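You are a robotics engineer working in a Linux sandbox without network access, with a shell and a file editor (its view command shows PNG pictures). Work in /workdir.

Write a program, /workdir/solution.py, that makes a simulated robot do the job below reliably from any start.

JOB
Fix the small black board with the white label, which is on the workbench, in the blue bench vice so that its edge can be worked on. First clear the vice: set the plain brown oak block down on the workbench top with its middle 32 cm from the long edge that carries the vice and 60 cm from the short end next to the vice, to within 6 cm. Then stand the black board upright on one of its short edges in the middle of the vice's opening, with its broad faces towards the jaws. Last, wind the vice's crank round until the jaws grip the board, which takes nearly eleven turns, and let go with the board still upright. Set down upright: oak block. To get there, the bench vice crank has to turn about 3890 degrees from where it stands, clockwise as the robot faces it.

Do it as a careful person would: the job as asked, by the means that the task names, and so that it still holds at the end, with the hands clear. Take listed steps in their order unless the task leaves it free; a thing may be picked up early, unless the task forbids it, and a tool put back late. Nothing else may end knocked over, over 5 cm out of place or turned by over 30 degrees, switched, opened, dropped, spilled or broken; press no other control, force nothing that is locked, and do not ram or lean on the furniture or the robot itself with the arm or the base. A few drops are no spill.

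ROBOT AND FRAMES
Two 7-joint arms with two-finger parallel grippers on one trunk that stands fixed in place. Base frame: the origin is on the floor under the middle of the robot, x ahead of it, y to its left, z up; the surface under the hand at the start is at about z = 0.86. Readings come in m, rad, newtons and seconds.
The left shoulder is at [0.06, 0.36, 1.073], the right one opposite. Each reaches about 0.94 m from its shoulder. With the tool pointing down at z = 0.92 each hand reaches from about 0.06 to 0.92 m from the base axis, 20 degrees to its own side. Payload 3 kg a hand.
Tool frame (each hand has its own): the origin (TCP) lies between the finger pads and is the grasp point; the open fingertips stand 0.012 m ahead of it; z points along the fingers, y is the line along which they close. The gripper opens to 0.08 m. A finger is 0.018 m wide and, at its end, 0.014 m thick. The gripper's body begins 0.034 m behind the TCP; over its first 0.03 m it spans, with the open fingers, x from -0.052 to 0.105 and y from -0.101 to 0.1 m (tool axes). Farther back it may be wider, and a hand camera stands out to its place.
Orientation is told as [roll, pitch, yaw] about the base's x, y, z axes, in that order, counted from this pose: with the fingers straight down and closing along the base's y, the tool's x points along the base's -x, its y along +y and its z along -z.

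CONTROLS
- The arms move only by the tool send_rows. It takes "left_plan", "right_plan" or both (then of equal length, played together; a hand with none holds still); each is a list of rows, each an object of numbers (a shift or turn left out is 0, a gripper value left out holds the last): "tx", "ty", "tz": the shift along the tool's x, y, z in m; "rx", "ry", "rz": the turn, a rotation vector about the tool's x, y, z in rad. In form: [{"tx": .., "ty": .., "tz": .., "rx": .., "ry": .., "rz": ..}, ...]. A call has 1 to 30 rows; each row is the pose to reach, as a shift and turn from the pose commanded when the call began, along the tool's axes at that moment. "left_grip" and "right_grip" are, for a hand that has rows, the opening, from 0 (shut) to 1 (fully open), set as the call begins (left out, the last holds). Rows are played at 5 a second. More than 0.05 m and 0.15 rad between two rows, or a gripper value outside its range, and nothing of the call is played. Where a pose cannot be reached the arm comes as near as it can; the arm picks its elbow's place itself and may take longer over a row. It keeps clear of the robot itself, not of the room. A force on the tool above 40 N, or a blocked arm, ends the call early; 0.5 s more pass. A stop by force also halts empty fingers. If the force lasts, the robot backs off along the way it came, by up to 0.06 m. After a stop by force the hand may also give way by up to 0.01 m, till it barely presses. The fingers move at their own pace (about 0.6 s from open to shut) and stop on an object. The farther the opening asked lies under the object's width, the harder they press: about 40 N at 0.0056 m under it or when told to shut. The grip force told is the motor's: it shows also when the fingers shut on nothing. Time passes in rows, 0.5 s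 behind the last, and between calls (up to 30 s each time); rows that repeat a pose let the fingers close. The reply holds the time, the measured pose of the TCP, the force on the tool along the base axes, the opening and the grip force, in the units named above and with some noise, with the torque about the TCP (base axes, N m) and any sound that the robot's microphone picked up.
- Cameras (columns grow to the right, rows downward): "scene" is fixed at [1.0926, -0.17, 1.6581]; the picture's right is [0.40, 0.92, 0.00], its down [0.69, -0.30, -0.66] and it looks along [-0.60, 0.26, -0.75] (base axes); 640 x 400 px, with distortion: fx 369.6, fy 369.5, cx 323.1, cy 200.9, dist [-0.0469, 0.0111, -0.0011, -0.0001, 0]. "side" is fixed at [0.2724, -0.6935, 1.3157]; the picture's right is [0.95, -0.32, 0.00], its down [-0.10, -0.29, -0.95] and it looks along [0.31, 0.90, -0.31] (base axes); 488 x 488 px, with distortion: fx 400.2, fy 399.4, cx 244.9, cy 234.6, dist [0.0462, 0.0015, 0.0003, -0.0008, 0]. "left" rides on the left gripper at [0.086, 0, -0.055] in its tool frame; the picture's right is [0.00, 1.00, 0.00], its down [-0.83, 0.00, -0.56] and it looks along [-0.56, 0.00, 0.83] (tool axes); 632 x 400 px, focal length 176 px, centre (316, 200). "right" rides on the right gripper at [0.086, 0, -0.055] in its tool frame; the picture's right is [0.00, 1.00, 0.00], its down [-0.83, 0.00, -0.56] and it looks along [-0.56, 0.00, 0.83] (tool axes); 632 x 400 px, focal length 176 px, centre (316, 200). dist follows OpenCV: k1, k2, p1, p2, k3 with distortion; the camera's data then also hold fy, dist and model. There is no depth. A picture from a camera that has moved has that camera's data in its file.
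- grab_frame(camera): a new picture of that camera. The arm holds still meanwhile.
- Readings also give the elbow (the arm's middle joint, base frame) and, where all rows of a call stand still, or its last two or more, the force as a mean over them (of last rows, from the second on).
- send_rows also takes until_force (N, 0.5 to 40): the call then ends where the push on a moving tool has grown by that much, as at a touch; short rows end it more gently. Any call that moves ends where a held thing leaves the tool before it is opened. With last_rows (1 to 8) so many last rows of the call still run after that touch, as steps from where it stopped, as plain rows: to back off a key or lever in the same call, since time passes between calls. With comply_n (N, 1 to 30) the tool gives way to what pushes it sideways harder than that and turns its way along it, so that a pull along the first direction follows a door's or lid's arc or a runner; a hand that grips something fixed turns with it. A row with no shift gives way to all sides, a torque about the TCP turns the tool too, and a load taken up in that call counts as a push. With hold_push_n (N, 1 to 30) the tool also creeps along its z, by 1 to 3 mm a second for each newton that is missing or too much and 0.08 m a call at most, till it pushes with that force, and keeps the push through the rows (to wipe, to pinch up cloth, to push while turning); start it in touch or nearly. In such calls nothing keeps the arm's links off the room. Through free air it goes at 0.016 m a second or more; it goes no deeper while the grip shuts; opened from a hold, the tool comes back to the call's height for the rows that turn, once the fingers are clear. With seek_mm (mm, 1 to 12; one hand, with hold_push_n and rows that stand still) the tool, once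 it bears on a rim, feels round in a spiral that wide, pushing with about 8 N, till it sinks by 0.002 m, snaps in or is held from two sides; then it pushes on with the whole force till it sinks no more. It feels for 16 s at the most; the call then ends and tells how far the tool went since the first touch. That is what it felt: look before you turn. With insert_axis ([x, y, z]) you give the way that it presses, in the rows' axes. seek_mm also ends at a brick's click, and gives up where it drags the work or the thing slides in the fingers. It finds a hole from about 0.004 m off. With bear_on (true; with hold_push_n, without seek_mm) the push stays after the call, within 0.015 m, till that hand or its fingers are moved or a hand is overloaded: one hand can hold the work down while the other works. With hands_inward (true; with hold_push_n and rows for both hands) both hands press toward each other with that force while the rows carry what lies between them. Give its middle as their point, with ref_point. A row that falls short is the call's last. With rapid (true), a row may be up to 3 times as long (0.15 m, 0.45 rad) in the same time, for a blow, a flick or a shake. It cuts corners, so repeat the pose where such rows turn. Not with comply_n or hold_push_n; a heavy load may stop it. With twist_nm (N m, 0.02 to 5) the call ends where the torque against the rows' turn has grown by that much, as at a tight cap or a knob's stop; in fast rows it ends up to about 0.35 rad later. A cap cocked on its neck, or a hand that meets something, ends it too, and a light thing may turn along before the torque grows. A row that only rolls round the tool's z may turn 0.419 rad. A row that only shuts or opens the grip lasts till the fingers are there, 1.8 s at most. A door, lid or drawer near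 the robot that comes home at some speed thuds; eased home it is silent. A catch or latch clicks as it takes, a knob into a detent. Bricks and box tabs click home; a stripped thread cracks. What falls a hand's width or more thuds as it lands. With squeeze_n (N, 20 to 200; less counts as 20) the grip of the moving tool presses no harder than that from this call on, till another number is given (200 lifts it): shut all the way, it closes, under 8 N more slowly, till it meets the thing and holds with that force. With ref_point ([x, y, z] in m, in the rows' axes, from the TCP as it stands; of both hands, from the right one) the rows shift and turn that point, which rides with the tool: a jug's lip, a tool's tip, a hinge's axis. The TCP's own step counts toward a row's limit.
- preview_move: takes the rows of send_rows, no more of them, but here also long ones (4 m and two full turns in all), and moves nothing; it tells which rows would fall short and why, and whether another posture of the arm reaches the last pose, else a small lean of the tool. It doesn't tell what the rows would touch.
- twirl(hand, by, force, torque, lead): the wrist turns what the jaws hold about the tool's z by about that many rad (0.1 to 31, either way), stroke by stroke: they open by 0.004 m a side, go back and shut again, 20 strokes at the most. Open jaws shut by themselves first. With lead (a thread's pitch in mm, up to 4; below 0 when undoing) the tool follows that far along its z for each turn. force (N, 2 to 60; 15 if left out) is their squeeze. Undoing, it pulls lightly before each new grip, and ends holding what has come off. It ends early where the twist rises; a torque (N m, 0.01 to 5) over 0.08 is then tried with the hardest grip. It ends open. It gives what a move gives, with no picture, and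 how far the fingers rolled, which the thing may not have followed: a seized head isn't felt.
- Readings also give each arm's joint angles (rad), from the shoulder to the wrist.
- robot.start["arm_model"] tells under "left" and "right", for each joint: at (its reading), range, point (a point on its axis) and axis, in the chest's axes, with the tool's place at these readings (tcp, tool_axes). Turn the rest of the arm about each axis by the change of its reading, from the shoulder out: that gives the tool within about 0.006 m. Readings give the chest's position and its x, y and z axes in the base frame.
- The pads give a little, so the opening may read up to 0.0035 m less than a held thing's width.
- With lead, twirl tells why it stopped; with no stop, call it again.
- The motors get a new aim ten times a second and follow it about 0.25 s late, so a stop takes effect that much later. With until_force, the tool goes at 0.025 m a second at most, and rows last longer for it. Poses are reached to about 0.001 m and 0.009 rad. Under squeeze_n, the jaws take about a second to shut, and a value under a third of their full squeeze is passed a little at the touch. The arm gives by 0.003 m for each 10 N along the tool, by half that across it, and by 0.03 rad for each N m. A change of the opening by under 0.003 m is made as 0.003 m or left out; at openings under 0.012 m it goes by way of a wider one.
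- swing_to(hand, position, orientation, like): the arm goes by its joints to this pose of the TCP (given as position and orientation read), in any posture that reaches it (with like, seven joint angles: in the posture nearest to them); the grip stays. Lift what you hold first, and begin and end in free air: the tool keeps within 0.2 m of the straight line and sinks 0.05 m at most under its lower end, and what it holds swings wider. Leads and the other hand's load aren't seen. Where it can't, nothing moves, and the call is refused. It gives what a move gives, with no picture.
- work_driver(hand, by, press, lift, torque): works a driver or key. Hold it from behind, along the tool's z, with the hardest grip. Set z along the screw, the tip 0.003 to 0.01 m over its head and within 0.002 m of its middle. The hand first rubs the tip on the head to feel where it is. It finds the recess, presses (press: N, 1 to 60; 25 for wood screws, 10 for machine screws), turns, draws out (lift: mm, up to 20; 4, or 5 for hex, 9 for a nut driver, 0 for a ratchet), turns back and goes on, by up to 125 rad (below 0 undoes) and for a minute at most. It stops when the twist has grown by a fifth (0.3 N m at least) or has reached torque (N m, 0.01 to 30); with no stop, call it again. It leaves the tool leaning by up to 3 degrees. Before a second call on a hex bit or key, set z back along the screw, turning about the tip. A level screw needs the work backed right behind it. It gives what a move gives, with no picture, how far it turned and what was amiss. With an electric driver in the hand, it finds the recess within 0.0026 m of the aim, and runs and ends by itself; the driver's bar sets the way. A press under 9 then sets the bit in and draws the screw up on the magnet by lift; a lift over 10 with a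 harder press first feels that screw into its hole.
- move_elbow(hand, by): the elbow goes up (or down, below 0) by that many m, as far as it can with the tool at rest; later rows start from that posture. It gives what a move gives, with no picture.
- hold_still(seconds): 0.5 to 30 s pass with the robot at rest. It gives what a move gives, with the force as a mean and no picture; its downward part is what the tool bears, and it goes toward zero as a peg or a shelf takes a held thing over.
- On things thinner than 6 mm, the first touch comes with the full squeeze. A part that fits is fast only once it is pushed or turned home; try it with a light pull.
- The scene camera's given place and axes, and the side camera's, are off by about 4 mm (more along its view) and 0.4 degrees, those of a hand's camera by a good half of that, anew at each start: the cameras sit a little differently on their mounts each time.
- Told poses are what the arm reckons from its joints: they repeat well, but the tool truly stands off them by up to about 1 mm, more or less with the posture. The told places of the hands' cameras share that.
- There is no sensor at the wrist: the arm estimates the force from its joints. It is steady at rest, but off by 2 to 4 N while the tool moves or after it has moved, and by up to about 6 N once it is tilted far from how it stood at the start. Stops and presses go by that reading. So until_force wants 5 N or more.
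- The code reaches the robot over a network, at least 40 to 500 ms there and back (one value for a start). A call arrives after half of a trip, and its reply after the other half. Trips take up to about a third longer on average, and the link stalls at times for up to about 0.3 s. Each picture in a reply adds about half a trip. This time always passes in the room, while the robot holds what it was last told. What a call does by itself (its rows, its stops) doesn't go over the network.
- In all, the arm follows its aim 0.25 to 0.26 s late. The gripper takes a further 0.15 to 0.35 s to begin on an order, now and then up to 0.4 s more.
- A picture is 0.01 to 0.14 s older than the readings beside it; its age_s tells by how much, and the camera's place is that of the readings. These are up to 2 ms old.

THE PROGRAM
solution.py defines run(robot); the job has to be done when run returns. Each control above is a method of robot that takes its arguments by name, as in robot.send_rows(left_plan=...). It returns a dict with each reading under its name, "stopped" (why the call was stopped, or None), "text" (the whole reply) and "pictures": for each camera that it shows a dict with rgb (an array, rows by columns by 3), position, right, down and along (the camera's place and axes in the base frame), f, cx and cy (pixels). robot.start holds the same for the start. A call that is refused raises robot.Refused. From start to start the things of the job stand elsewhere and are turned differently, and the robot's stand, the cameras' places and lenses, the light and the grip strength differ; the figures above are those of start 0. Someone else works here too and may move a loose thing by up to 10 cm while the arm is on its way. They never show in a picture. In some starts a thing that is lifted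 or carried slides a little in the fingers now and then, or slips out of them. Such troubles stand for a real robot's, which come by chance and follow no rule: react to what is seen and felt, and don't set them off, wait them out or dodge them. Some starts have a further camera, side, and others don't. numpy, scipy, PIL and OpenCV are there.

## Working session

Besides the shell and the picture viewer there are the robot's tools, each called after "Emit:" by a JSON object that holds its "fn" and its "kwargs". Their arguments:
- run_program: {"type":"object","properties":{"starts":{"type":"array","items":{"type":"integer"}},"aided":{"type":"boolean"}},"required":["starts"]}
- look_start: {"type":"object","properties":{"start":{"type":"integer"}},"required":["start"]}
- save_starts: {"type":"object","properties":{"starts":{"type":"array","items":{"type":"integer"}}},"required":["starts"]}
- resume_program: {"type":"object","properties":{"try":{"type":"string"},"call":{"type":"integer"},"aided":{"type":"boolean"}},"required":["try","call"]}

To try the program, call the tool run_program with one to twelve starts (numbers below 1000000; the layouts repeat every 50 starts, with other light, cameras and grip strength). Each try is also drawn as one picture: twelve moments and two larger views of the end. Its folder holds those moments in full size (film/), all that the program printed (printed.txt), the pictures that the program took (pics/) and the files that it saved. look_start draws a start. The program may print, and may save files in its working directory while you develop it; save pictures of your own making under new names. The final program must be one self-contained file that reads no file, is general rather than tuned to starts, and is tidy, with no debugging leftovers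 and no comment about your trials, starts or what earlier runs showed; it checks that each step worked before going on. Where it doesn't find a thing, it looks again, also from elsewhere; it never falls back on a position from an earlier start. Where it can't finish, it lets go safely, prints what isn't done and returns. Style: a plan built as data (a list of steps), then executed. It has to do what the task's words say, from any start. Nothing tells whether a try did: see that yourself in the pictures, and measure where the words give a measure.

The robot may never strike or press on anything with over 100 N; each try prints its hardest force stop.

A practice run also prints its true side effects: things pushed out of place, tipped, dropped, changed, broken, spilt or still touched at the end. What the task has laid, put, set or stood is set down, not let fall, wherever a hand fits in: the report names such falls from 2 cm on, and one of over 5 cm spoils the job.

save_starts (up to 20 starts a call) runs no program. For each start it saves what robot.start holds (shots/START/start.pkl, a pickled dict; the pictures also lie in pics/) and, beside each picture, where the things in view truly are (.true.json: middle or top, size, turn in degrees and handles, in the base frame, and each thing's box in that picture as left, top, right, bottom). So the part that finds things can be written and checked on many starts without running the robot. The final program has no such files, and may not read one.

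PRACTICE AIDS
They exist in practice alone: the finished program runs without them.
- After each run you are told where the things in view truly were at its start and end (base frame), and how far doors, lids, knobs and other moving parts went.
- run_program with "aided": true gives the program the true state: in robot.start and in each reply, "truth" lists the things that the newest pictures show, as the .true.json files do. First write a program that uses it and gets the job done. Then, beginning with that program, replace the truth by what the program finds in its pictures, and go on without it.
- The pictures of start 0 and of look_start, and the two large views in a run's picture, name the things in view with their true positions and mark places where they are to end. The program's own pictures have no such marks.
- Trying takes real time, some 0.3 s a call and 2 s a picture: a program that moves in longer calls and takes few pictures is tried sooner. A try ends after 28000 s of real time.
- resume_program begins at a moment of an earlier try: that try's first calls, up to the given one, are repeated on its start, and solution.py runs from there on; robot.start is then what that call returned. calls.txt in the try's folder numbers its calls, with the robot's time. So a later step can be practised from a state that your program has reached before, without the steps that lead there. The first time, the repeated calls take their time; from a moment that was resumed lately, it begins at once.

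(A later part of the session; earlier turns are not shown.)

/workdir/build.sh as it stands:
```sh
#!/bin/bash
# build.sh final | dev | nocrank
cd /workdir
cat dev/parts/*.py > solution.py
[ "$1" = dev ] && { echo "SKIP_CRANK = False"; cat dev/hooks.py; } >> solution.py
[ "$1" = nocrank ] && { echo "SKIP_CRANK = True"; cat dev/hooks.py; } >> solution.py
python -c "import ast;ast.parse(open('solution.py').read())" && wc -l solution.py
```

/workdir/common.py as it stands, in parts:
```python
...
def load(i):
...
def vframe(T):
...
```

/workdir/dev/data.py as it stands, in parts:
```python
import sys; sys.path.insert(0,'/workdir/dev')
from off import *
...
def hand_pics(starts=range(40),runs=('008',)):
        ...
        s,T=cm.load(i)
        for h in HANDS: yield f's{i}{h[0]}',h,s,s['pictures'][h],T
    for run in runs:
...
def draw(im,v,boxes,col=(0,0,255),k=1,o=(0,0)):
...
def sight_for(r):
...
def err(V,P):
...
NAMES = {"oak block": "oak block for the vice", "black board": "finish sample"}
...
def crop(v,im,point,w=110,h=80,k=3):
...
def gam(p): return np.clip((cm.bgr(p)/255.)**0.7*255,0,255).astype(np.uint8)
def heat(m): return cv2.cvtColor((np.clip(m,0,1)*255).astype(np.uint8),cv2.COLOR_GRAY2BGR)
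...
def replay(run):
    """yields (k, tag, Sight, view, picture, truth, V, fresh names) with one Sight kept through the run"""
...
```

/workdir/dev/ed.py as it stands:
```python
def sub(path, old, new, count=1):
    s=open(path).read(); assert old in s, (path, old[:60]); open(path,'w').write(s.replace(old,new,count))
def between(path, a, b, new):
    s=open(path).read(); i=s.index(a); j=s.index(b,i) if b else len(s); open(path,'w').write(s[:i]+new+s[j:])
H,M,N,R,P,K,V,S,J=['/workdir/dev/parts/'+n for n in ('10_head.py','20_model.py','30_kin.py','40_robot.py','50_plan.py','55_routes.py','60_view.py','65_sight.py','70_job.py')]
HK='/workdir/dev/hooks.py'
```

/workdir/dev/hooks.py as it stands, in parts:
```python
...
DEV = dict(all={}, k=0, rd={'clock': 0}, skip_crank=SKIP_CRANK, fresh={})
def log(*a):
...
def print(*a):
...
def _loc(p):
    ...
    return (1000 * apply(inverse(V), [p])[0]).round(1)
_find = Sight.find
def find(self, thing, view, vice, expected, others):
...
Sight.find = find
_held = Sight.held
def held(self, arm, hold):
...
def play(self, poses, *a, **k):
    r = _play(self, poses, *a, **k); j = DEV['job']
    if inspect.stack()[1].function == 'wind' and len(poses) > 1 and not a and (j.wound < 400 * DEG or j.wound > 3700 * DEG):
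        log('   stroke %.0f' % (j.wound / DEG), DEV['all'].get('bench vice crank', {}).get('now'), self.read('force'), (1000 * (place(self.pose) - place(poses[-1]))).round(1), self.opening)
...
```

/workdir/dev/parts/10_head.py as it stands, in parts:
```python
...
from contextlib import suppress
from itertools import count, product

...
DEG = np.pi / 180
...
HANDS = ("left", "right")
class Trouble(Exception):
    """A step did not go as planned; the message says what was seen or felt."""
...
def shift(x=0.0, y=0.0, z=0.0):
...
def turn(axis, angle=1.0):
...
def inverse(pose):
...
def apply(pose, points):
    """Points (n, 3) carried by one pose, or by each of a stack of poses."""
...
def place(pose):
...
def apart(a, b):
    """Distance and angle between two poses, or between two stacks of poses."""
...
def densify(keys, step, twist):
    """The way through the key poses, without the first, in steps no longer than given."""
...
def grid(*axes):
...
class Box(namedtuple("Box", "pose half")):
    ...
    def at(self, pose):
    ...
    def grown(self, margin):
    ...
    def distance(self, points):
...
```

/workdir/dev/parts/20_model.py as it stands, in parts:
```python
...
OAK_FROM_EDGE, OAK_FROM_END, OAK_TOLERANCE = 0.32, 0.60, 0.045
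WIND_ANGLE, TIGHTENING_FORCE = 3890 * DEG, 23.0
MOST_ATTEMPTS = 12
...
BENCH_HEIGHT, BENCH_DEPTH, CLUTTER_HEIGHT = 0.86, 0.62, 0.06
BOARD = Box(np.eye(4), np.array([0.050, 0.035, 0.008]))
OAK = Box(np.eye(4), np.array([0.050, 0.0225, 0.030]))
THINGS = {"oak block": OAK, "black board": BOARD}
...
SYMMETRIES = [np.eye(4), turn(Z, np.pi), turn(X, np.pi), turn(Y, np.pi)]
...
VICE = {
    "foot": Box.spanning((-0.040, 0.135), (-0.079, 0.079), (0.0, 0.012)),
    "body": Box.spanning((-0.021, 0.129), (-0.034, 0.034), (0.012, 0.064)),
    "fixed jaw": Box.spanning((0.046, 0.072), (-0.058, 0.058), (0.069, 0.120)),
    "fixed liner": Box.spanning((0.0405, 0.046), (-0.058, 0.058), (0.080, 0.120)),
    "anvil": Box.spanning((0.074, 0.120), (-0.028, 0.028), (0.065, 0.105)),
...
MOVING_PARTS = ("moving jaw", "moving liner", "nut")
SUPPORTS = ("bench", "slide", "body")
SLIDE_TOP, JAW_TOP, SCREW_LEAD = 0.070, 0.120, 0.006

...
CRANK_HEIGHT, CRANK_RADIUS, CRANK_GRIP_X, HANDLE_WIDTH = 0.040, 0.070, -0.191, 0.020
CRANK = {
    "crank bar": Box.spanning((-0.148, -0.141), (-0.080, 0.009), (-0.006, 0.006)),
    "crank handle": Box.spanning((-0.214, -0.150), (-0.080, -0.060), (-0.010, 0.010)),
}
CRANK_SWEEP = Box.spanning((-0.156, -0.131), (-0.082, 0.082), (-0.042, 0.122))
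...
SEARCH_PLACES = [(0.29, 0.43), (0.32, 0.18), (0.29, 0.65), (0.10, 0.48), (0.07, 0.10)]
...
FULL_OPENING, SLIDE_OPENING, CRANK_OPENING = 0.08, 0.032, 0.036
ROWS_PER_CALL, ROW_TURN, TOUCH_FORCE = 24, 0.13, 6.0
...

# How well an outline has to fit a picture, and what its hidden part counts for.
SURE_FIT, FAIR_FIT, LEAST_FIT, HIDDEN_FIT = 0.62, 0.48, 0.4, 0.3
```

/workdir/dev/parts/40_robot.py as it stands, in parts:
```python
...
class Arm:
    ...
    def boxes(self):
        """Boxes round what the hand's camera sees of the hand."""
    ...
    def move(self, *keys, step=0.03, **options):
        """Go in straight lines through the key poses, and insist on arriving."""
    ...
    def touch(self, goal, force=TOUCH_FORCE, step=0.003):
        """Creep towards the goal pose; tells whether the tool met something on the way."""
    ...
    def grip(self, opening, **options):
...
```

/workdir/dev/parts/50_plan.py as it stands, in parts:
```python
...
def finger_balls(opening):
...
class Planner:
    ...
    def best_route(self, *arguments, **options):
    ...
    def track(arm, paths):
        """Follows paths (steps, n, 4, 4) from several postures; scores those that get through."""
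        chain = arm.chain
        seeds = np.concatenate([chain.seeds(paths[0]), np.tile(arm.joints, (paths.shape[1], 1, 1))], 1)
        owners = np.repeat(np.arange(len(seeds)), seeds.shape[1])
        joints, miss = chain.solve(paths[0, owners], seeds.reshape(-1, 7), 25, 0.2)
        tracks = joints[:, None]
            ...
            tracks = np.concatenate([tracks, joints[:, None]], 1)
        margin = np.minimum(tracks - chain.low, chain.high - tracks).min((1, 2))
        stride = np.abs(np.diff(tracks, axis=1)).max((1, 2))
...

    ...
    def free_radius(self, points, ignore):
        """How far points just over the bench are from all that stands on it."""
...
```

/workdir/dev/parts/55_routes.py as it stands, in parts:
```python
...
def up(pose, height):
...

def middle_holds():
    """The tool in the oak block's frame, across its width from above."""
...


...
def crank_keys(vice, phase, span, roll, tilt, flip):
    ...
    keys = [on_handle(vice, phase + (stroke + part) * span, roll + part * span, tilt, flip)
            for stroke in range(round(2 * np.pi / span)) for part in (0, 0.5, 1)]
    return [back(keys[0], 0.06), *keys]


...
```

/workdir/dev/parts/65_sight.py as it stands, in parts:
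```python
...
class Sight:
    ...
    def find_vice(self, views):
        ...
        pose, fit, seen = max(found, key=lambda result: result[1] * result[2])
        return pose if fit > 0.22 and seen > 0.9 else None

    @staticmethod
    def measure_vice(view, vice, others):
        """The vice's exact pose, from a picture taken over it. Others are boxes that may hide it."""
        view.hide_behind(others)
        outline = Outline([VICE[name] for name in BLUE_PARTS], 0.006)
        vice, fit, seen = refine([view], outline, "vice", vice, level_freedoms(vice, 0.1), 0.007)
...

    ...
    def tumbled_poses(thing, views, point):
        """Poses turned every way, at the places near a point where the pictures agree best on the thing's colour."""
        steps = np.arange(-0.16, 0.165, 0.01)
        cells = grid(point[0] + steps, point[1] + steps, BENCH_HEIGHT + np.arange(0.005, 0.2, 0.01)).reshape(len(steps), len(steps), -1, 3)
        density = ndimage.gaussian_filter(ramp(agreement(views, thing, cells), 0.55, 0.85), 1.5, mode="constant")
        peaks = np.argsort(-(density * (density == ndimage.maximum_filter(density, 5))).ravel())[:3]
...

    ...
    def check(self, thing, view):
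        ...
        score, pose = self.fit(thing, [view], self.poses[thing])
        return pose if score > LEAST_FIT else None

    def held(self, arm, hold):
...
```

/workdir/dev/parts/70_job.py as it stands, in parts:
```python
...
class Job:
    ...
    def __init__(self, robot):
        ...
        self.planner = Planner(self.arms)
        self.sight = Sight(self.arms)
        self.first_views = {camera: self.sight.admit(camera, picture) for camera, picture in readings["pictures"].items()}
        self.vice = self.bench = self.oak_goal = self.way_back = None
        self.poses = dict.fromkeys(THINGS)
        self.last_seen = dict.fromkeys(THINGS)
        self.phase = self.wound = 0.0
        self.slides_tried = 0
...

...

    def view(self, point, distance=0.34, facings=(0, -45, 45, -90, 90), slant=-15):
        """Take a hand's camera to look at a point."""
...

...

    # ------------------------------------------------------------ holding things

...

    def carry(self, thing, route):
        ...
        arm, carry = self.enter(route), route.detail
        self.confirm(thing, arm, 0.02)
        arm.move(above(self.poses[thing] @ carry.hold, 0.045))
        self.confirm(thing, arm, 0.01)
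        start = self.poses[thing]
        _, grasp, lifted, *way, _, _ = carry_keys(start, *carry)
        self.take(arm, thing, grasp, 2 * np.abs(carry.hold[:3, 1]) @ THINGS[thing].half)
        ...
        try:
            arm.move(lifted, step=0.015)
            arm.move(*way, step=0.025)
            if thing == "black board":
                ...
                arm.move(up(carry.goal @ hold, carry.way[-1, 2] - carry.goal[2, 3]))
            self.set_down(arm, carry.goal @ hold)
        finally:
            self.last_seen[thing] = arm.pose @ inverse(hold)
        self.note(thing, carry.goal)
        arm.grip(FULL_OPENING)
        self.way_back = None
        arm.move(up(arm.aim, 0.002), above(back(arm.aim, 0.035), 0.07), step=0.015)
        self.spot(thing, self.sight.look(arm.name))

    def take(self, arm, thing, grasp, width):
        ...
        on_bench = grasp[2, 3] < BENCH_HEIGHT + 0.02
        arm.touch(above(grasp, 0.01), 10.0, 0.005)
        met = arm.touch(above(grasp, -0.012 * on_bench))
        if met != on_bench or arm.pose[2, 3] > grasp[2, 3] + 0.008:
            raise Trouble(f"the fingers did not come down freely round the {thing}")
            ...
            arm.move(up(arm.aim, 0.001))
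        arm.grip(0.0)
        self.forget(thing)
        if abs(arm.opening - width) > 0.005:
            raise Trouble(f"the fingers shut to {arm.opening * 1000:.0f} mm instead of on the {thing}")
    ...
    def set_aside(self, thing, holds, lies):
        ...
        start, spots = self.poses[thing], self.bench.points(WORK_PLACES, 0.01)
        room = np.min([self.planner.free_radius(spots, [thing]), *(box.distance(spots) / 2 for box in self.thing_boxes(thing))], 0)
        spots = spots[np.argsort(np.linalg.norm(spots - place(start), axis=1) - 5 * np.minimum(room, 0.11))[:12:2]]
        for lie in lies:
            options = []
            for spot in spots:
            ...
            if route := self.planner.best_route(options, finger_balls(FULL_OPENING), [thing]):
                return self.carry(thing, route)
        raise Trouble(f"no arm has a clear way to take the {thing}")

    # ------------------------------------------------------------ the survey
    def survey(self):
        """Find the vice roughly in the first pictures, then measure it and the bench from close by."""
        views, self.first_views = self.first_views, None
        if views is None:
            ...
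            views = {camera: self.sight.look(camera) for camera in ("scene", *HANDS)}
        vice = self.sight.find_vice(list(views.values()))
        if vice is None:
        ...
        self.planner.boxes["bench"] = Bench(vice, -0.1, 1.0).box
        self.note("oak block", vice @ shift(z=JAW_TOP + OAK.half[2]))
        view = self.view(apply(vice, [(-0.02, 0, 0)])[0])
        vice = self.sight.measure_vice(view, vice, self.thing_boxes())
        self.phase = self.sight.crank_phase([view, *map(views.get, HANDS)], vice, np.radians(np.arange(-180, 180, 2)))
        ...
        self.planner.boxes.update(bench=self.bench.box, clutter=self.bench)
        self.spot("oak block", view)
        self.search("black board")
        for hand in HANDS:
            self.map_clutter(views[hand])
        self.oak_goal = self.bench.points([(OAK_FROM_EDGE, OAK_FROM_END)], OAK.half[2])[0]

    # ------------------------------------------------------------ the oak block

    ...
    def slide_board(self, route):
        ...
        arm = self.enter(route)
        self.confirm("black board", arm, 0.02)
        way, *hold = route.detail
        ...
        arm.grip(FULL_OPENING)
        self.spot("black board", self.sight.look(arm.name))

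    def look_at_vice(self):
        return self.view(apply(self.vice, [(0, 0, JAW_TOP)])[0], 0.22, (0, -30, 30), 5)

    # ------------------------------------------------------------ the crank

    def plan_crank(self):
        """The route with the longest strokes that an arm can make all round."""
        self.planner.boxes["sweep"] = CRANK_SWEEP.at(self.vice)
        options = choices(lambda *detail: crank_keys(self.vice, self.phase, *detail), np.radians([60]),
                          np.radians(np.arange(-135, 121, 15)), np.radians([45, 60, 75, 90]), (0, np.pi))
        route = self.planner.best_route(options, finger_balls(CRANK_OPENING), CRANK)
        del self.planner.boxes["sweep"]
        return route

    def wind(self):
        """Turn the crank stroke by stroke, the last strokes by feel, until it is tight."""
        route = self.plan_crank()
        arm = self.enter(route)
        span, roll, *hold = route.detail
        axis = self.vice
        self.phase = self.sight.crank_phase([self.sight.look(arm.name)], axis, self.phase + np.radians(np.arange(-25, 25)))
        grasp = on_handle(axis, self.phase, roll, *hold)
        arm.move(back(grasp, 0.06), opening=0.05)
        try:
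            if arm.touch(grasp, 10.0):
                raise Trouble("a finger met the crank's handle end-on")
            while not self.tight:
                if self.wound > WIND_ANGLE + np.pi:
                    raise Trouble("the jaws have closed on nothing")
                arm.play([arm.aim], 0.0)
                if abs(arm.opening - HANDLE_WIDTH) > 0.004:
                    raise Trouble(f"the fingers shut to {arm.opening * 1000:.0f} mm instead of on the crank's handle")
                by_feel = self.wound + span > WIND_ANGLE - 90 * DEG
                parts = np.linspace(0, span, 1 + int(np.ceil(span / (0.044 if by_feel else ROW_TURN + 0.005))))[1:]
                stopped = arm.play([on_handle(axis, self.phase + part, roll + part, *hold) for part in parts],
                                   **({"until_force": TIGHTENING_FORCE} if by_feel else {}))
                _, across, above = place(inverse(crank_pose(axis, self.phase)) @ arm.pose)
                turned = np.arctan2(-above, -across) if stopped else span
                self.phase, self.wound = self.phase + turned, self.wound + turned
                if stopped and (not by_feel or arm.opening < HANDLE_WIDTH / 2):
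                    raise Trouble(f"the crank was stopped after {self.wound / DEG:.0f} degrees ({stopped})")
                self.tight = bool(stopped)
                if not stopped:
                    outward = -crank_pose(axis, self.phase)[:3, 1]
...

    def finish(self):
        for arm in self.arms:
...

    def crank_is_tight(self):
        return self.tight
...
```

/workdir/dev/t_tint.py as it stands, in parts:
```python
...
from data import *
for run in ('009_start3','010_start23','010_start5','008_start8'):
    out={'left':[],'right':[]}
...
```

```bash
cd /workdir && cp -r dev/parts dev/parts_v2 && cat > /tmp/e.py <<'EOF'
import sys; sys.path.insert(0,'/workdir/dev')
from ed import *
sub(J,'''        self.sight = Sight(self.arms)
        self.first_views = {camera: self.sight.admit(camera, picture) for camera, picture in readings["pictures"].items()}
        self.vice = self.bench = self.oak_goal = self.way_back = None
        self.poses = dict.fromkeys(THINGS)
        self.last_seen = dict.fromkeys(THINGS)
''','''        self.poses, self.last_poses = dict.fromkeys(THINGS), {}
        self.sight = Sight(self.arms, self.poses)
        self.first_pictures = readings["pictures"]
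        self.vice = self.screw = self.bench = self.oak_goal = self.way_back = None
''')
between(J,'    def view(self, point','    # ------------------------------------------------------------ holding things','''    def view(self, point, distance, side, slant):
        """Take a hand's camera to look at a point, as nearly as it can from a side and at a slant."""
        facing = yaw_of(self.vice) + side
        options = choices(lambda aside, tilt: view_keys(point, distance, facing + aside, slant + tilt),
                          np.radians([0, -25, 25, -45, 45, -90, 90]), np.radians([0, 20, 40]),
                          cost=lambda aside, tilt: 0.4 * abs(aside) + 0.5 * tilt)
        return self.sight.look(self.enter(self.planner.best_route(options, finger_balls(FULL_OPENING))).name)

    def jaw_travel(self):
        return SCREW_LEAD * self.wound / (2 * np.pi)

    def note_vice(self, vice):
        self.vice = vice
        closed = vice @ shift(self.jaw_travel())
        parts = {name: box.at(closed if name in MOVING_PARTS else vice) for name, box in VICE.items()}
        self.sight.vice_boxes = list(parts.values())
        self.planner.boxes.update(parts)
        self.planner.boxes.update({name: box.at(crank_pose(vice, self.phase)) for name, box in CRANK.items()})

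    def note(self, thing, pose):
        self.poses[thing] = self.last_poses[thing] = pose
        self.planner.boxes[thing] = THINGS[thing].at(pose)

    def forget(self, thing):
        self.poses[thing] = None

    def map_clutter(self, view):
        known = self.sight.vice_boxes + [box.grown(0.005) for box in self.sight.thing_boxes()]
        view.hide_behind(known)
        self.bench.update(view, known)

    def sees(self, thing, view):
        """Whether a picture shows a loose thing where it should be; if so, its exact pose is noted."""
        pose = self.sight.check(thing, view)
        if pose is not None:
            self.note(thing, pose)
            self.map_clutter(view)
        return pose is not None

    def search(self, thing):
        """Look for a loose thing round its last place, then all over the bench, from up to three sides."""
        self.forget(thing)
        last, points = self.last_poses.get(thing), list(self.bench.points(SEARCH_PLACES))
        if last is not None:
            points.insert(0, np.minimum(place(last), (np.inf, np.inf, BENCH_HEIGHT + 0.1)))
        for point in points:
            views = []
            for viewpoint in VIEWPOINTS:
                with suppress(Trouble):
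                    views.append(self.view(point, *viewpoint))
                    score, pose = self.sight.find(thing, views, self.vice, point)
                    if score > (FAIR_FIT if len(views) > 2 else SURE_FIT) and (len(views) > 1 or pose[2, 2] > 0.98):
                        self.note(thing, likeliest(pose, last))
                        return self.map_clutter(views[0])
                    point = place(pose) if score > LEAST_FIT else point
        raise Trouble(f"the {thing} is nowhere to be seen")

    def verify(self, thing, *views):
        """Make sure of a loose thing's pose: in the given pictures, else in new ones, else by a search."""
        point = place(self.poses[thing])
        new_views = (self.view(point, *viewpoint) for viewpoint in VIEWPOINTS[1:])
        with suppress(Trouble):
            if any(self.sees(thing, view) for view in chain(views, new_views)):
                return
        self.search(thing)

    def confirm(self, thing, arm):
        """Look again from where the arm stands, in case the thing is not where the route has it."""
        if not self.sees(thing, self.sight.look(arm.name)):
            self.forget(thing)
            raise Trouble(f"the {thing} does not show where it was")

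''')
sub(H,'import count, product','import chain, count, product')
sub(P,'''        chain = arm.chain
        seeds = np.concatenate([chain.seeds(''','''        links = arm.chain
        seeds = np.concatenate([links.seeds(''')
s=open(P).read(); s=s.replace('miss = chain.solve','miss = links.solve').replace('tracks - chain.low, chain.high - tracks','tracks - links.low, links.high - tracks'); open(P,'w').write(s)
sub(J,'''        self.confirm(thing, arm, 0.02)
        arm.move(above(self.poses[thing] @ carry.hold, 0.045))
        self.confirm(thing, arm, 0.01)
        start = self.poses[thing]
''','''        self.confirm(thing, arm)
        start = self.poses[thing]
''')
sub(J,'''            self.set_down(arm, carry.goal @ hold)
        finally:
            self.last_seen[thing] = arm.pose @ inverse(hold)
        self.note(thing, carry.goal)
''','''            self.set_down(arm, carry.goal @ hold)
        except Trouble:
            self.note(thing, arm.pose @ inverse(hold))
            self.forget(thing)
            raise
        self.note(thing, carry.goal)
''')
sub(J,'''step=0.015)
        self.spot(thing, self.sight.look(arm.name))''','''step=0.015)
        self.verify(thing, self.sight.look(arm.name))''')
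sub(J,'''        arm.touch(above(grasp, 0.01), 10.0, 0.005)
        met = arm.touch(above(grasp, -0.012 * on_bench))
        if met''','''        arm.move(above(grasp, 0.065))
        self.forget(thing)
        met = arm.touch(above(grasp, 0.01), 10.0, 0.005) or arm.touch(above(grasp, -0.012 * on_bench))
        if met''')
sub(J,'''        arm.grip(0.0)
        self.forget(thing)
''','''        arm.grip(0.0)
''')
sub(J,'''        room = np.min([self.planner.free_radius(spots, [thing]), *(box.distance(spots) / 2 for box in self.thing_boxes(thing))], 0)
        spots = spots[np.argsort(np.linalg.norm(spots - place(start), axis=1) - 5 * np.minimum(room, 0.11))[:12:2]]
''','''        room = np.min([self.planner.free_radius(spots, [thing]),
                       *(box.distance(spots) / 2 for box in self.sight.thing_boxes(but=thing))], 0)
        spots = spots[np.argsort(np.linalg.norm(spots - place(start), axis=1) - 5 * np.minimum(room, 0.11))[:12:2]]
''')
sub(J,'''                return self.carry(thing, route)
        raise''','''                return self.carry(thing, route)
        self.forget(thing)
        raise''')
between(J,'        views, self.first_views = self.first_views, None','        vice = self.sight.find_vice','''        views = {camera: self.sight.admit(camera, picture) for camera, picture in self.first_pictures.items()}
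        self.first_pictures = {}
        if not views:
            for arm in self.arms:
                arm.play(densify([arm.aim, up(arm.aim, 0.02) @ turn(Z, 0.3)], 0.02, ROW_TURN))
            views = {camera: self.sight.look(camera) for camera in ("scene", *HANDS)}
''')
sub(J,'view = self.view(apply(vice, [(-0.02, 0, 0)])[0])','view = self.view(place(vice @ shift(-0.02)), *VIEWPOINTS[0])')
sub(J,'measure_vice(view, vice, self.thing_boxes())','measure_vice(view, vice)')
sub(J,'''        self.spot("oak block", view)
''','''        self.note("oak block", vice @ shift(z=JAW_TOP + OAK.half[2]))
        self.verify("oak block", view)
''')
sub(J,'self.confirm("black board", arm, 0.02)','self.confirm("black board", arm)')
sub(J,'''        self.spot("black board", self.sight.look(arm.name))
''','''        self.verify("black board", self.sight.look(arm.name))
''')
sub(J,'''            self.search("black board")
        elif route := self.plan_pick():''','''            self.search("black board")
        elif not self.jaws_are_open():
            self.tight = self.checked = False
            self.work_crank(-STROKE, self.jaws_are_open)
            self.forget("black board")
        elif route := self.plan_pick():''')
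between(J,'    def look_at_vice(self):','    def finish(self):','''    # ------------------------------------------------------------ the crank

    def wind(self):
        _, aside, _ = place(inverse(self.vice) @ self.poses["black board"])
        self.forget("black board")
        self.work_crank(STROKE, self.crank_is_tight)
        self.note("black board", standing(self.vice @ shift(HALF_OPENING - BOARD.half[2], aside)))

    def plan_crank(self, span):
        """A route on which an arm can take the crank all round in strokes."""
        self.planner.boxes["sweep"] = CRANK_SWEEP.at(self.vice)
        options = choices(lambda *hold: crank_keys(self.vice, self.phase, span, *hold),
                          np.radians(np.arange(-135, 136, 15)), np.radians([45, 60, 75, 90]), (0, np.pi))
        route = self.planner.best_route(options, finger_balls(CRANK_OPENING), CRANK)
        del self.planner.boxes["sweep"]
        return route

    def work_crank(self, span, is_done):
        """Find the crank's handle and take it round in strokes until a check is met."""
        route = self.plan_crank(span)
        arm, self.screw = self.enter(route), self.vice
        phases = self.phase + np.radians(np.arange(-25, 25))
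        self.phase = self.sight.crank_phase([self.sight.look(arm.name)], self.vice, phases)
        grasp = on_handle(self.screw, self.phase, *route.detail)
        arm.move(back(grasp, 0.06), opening=0.05)
        try:
            if arm.touch(grasp, 10.0):
                raise Trouble("a finger met the crank's handle end-on")
            while not is_done():
                self.stroke(arm, span, *route.detail)
        finally:
            arm.aim = arm.pose
            arm.grip(0.05)
            arm.play(densify([arm.aim, back(arm.aim, 0.06)], 0.015, ROW_TURN))
            self.note_vice(self.vice)

    def stroke(self, arm, span, roll, *hold):
        """Grip the handle and take it round by a span, near the end by feel; then let go and roll back."""
        if span > 0 and self.wound > WIND_ANGLE + np.pi:
            raise Trouble("the jaws have closed on nothing")
        arm.play([arm.aim], 0.0)
        if abs(arm.opening - HANDLE_WIDTH) > 0.004:
            raise Trouble(f"the fingers shut to {arm.opening * 1000:.0f} mm instead of on the crank's handle")
        by_feel = span > 0 and self.wound + span > WIND_ANGLE - 90 * DEG
        parts = np.linspace(0, span, 25 if by_feel else 9)
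        stopped = arm.play([on_handle(self.screw, self.phase + part, roll + part, *hold) for part in parts[1:]],
                           **({"until_force": TIGHTENING_FORCE} if by_feel else {}))
        _, across, over = place(inverse(crank_pose(self.screw, self.phase)) @ arm.pose)
        turned = np.arctan2(-over, -across) if stopped else span
        self.phase, self.wound = self.phase + turned, self.wound + turned
        if stopped and (not by_feel or arm.opening < HANDLE_WIDTH / 2):
            raise Trouble(f"the crank was stopped after {self.wound / DEG:.0f} degrees ({stopped})")
        self.tight = bool(stopped)
        if not stopped:
            # The hand gives way to the crank, which shows where the screw truly lies.
            outward = -crank_pose(self.screw, self.phase)[:3, 1]
            self.screw = shift(*0.4 * (np.hypot(across, over) - CRANK_RADIUS) * outward) @ self.screw
            return_way = [on_handle(self.screw, self.phase, roll + part, *hold) for part in np.linspace(span, 0, 9)[1:]]
            arm.play([arm.aim] * 3 + return_way, CRANK_OPENING)

    def inspect(self):
        """A last look at the board and at the oak block."""
        for thing in ("black board", "oak block"):
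            self.verify(thing)
        self.checked = True

''')
sub(J,'''    def crank_is_tight(self):''','''    def jaws_are_open(self):
        return self.wound < 1.5 * STROKE

    def crank_is_tight(self):''')
sub(M,'SLIDE_TOP, JAW_TOP, SCREW_LEAD = 0.070, 0.120, 0.006','SLIDE_TOP, JAW_TOP, HALF_OPENING, SCREW_LEAD = 0.070, 0.120, 0.0405, 0.006')
sub(M,'WIND_ANGLE, TIGHTENING_FORCE = 3890 * DEG, 23.0','WIND_ANGLE, STROKE, TIGHTENING_FORCE = 3890 * DEG, 60 * DEG, 23.0')
sub(M,'''# How well an outline''','''# From where a hand's camera looks at a point: distance, side (against the vice's x) and the tool's slant.
VIEWPOINTS = [(0.34, 0.0, -15 * DEG), (0.27, 60 * DEG, 5 * DEG), (0.27, -60 * DEG, 5 * DEG)]

# How well an outline''')
sub(K,'range(round(2 * np.pi / span))','range(round(2 * np.pi / abs(span)))')
sub(K,'''def middle_holds():''','''def likeliest(pose, last):
    """Of a box's poses that look alike, the one it has most likely come to: a top falls the way it goes."""
    towards = Z if last is None else Z + last[:3, 2] + 3 * (place(pose) - place(last)) * (1, 1, 0)
    return max(pose @ SYMMETRIES, key=lambda alike: alike[:3, 2] @ towards)


def middle_holds():''')
sub(S,'''    @staticmethod
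    def measure_vice(view, vice, others):
        """The vice's exact pose, from a picture taken over it. Others are boxes that may hide it."""
        view.hide_behind(others)
''','''    def measure_vice(self, view, vice):
        """The vice's exact pose, from a picture taken over it."""
        view.hide_behind(self.thing_boxes())
''')
sub(S,'''        return pose if score > LEAST_FIT else None
''','''        distance, angle = apart(pose, self.poses[thing])
        return pose if score > LEAST_FIT and distance < 0.014 and angle < 12 * DEG else None
''')
sub(S,'''        steps = np.arange(-0.16, 0.165, 0.01)
        cells = grid(point[0] + steps, point[1] + steps, BENCH_HEIGHT + np.arange(0.005, 0.2, 0.01)).reshape(len(steps), len(steps), -1, 3)
''','''        steps, heights = np.arange(-0.16, 0.165, 0.01), BENCH_HEIGHT + np.arange(0.005, 0.2, 0.01)
        cells = grid(point[0] + steps, point[1] + steps, heights).reshape(len(steps), len(steps), -1, 3)
''')
between(HK,'_find = Sight.find','_held = Sight.held','''def _tell(what, thing, score, P):
    t = DEV['all'].get(NAMES[thing])
    msg = 'NONE' if P is None else '%s up %s fit %.2f' % (_loc(place(P)), P[2, :3].round(2), score)
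    if t: msg += ' | truth %s tilt %s%s' % (_loc(t['centre']), t['tilt'], '' if NAMES[thing] in DEV['fresh'] else ' (old)')
    if t and P is not None:
        e = 1000 * np.linalg.norm(place(P) - t['centre']); msg += ' err %.1f %s' % (e, 'BIG' if e > 6 else '')
        if t['tilt'] < 5: msg += ' dyaw %.1f' % ((np.degrees(yaw_of(P)) - t['yaw'] + 90) % 180 - 90)
    log('   %s g%d' % (what, DEV['k']), thing[:3], msg)
_find = Sight.find
def find(self, thing, views, *a):
    r = _find(self, thing, views, *a); _tell('find%d' % len(views), thing, *r); return r
Sight.find = find
_check = Sight.check
def check(self, thing, view):
    P = _check(self, thing, view); _tell('check' if P is not None else 'CHECKFAIL', thing, *self.fit(thing, [view], self.poses[thing])); return P
Sight.check = check
''')
sub(HK,"inspect.stack()[1].function == 'wind'","inspect.stack()[1].function == 'stroke'")
EOF
python /tmp/e.py && ./build.sh nocrank && cat > dev/t_vice.py <<'EOF'
import sys; sys.path.insert(0,'dev')
from data import *
import inspect,textwrap
src=textwrap.dedent(inspect.getsource(Sight.find_vice)).replace('return pose if fit > 0.22 and seen > 0.9 else None','return pose,fit,seen'); exec(src); Sight.fv=find_vice
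R=[]
for i in map(int,sys.argv[1:]) if sys.argv[1:] else range(40):
    s,T=cm.load(i); V=cm.vframe(T); S=sight_for(s); t0=time.time()
    vs={k:S.admit(k,p) for k,p in s['pictures'].items()}
    P,fit,seen=S.fv(list(vs.values())); P2,f2,s2=S.fv([v for k,v in vs.items() if k!='side'])
    R.append([np.linalg.norm(err(V,P)[:2]),abs(err(V,P)[3]),fit,seen,np.linalg.norm(err(V,P2)[:2]),abs(err(V,P2)[3]),f2,s2])
R=np.array(R); print(R.min(0),R.max(0),R.argmin(0),R.argmax(0),sep='\n')
EOF
python dev/t_vice.py
```

```text
1571 solution.py
[0.3  0.   0.3  3.33 0.11 0.   0.31 2.33]
[4.36 1.57 0.45 4.   4.98 1.95 0.46 3.  ]
[ 3  1  4 14  4  1  4 14]
[ 8  0 30  0 33  0 30  0]
```

```bash
cd /workdir && python dev/t_check.py runs/008_* runs/009_* runs/010_* 2>&1 | cut -c1-260 && python - <<'EOF'
import pickle,glob,os
f=max(glob.glob('/workdir/v/rows_*.pkl'),key=os.path.getmtime); R=pickle.load(open(f,'rb'))
for r in sorted(R,key=lambda r:-r[6])[:14]: print(r[:4],[round(float(x),2) for x in r[4:]])
EOF
```

```text
blaB 120 score [0.56 0.6  0.65 0.7 ] share [0.84 0.89 0.95] err [1.26 2.38 3.99] bad [0.41 0.47 0.53]
    low: [('10_start4', 7, 'confirm', np.float64(0.56), np.float64(0.16)), ('08_start9', 8, 'confirm', np.float64(0.57), np.float64(0.16)), ('08_start9', 10, 'd_board', np.float64(0.58), np.float64(0.1)), ('08_start9', 9, 'confirm', np.float64(0.59), np.float6
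blaV 17 score [0.29 0.42 0.63 0.69] share [0.69 0.72 0.86] err [2.52 4.13 5.85] bad [0.38 0.43 0.43]
    low: [('10_start5', 11, 'ft_view', np.float64(0.29), np.float64(0.21)), ('09_start0', 11, 'ft_view', np.float64(0.45), np.float64(0.22)), ('10_start5', 10, 't_carry', np.float64(0.48), np.float64(0.17)), ('0_start13', 14, 'ht_view', np.float64(0.62), np.fl
oakB 40 score [0.56 0.59 0.65 0.73] share [0.95 0.96 0.99] err [1.38 2.38 4.1 ] bad [0.38 0.45 0.49]
    low: [('09_start3', 11, 'ove_oak', np.float64(0.56), np.float64(0.18)), ('0_start13', 15, 'ht_view', np.float64(0.59), np.float64(0.3)), ('08_start7', 5, 'ove_oak', np.float64(0.59), np.float64(0.19)), ('10_start4', 17, 'ht_view', np.float64(0.61), np.floa
oakV 59 score [0.44 0.48 0.6  0.65] share [0.89 0.9  0.97] err [1.74 6.15 8.74] bad [0.4  0.46 0.61]
    low: [('0_start23', 29, 'ht_view', np.float64(0.44), np.float64(0.18)), ('0_start23', 7, 'ht_view', np.float64(0.44), np.float64(0.18)), ('0_start23', 18, 'ht_view', np.float64(0.44), np.float64(0.18)), ('0_start13', 5, 'confirm', np.float64(0.48), np.floa
('oakV', '0_start23', 28, 'right_view') [0.63, 0.98, 8.74, 0.46, 0.24]
('oakV', '0_start23', 6, 'right_view') [0.6, 0.99, 8.08, 0.4, 0.23]
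('oakV', '8_start30', 2, 'left_view') [0.63, 0.9, 6.87, 0.38, 0.2]
('oakV', '0_start23', 17, 'right_view') [0.63, 0.99, 6.5, 0.33, 0.24]
('oakV', '09_start2', 2, 'left_view') [0.63, 0.91, 6.45, 0.07, 0.2]
('oakV', '8_start14', 2, 'right_view') [0.65, 0.92, 6.24, 0.35, 0.2]
('oakV', '09_start0', 2, 'left_view') [0.59, 0.89, 6.13, 0.0, 0.2]
('blaV', '08_start7', 13, 'right_stand_board') [0.63, 0.88, 5.85, 0.43, 0.16]
('oakV', '10_start4', 2, 'left_view') [0.67, 0.93, 5.76, 0.39, 0.2]
('oakV', '08_start0', 2, 'left_view') [0.61, 0.9, 5.71, 0.38, 0.2]
('oakV', '08_start7', 2, 'left_view') [0.66, 0.92, 5.62, 0.4, 0.2]
('oakV', '09_start1', 2, 'left_view') [0.64, 0.91, 5.55, 0.27, 0.2]
('oakV', '09_start3', 2, 'left_view') [0.64, 0.91, 5.54, 0.38, 0.2]
('oakV', '08_start8', 2, 'left_view') [0.65, 0.92, 5.14, 0.1, 0.2]
```

```bash
cd /workdir && cat > /tmp/a.py <<'EOF'
import sys; sys.path.insert(0,'dev')
from data import *
ims=[]
for run,kk in (('008_start30',2),('010_start23',6),('009_start2',2),('010_start5',11)):
    for k,tag,S,v,p,T,V,fresh in replay(run):
        if k!=kk: continue
        t='oak block' if kk!=11 else 'black board'
        P=S.poses[t]; v.hide_behind(S.vice_boxes+S.thing_boxes(t)); sc,Q=S.fit(t,[v],P); print(run,sc,err(V,Q)-err(V,P))
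        im,o=crop(v,gam(p),place(P),120,110,3); draw(im,v,[THINGS[t].at(P)],(0,255,0),3,o); draw(im,v,[THINGS[t].at(Q)],(0,0,255),3,o)
        h,_=crop(v,heat(v.likeness[t]),place(P),120,110,3); ims.append(np.vstack([im,h]))
cv2.imwrite('v/a.png',np.hstack(ims))
EOF
python /tmp/a.py
```

```text
008_start30 0.6357522359708461 [6.91 0.02 0.   0.88]
010_start23 0.6010338387838224 [8.35 0.   0.   0.  ]
009_start2 0.6339014099865425 [6.78 0.41 0.   0.  ]
010_start5 0.29781412163673526 [   1.55   -1.01    0.   -356.91]
```

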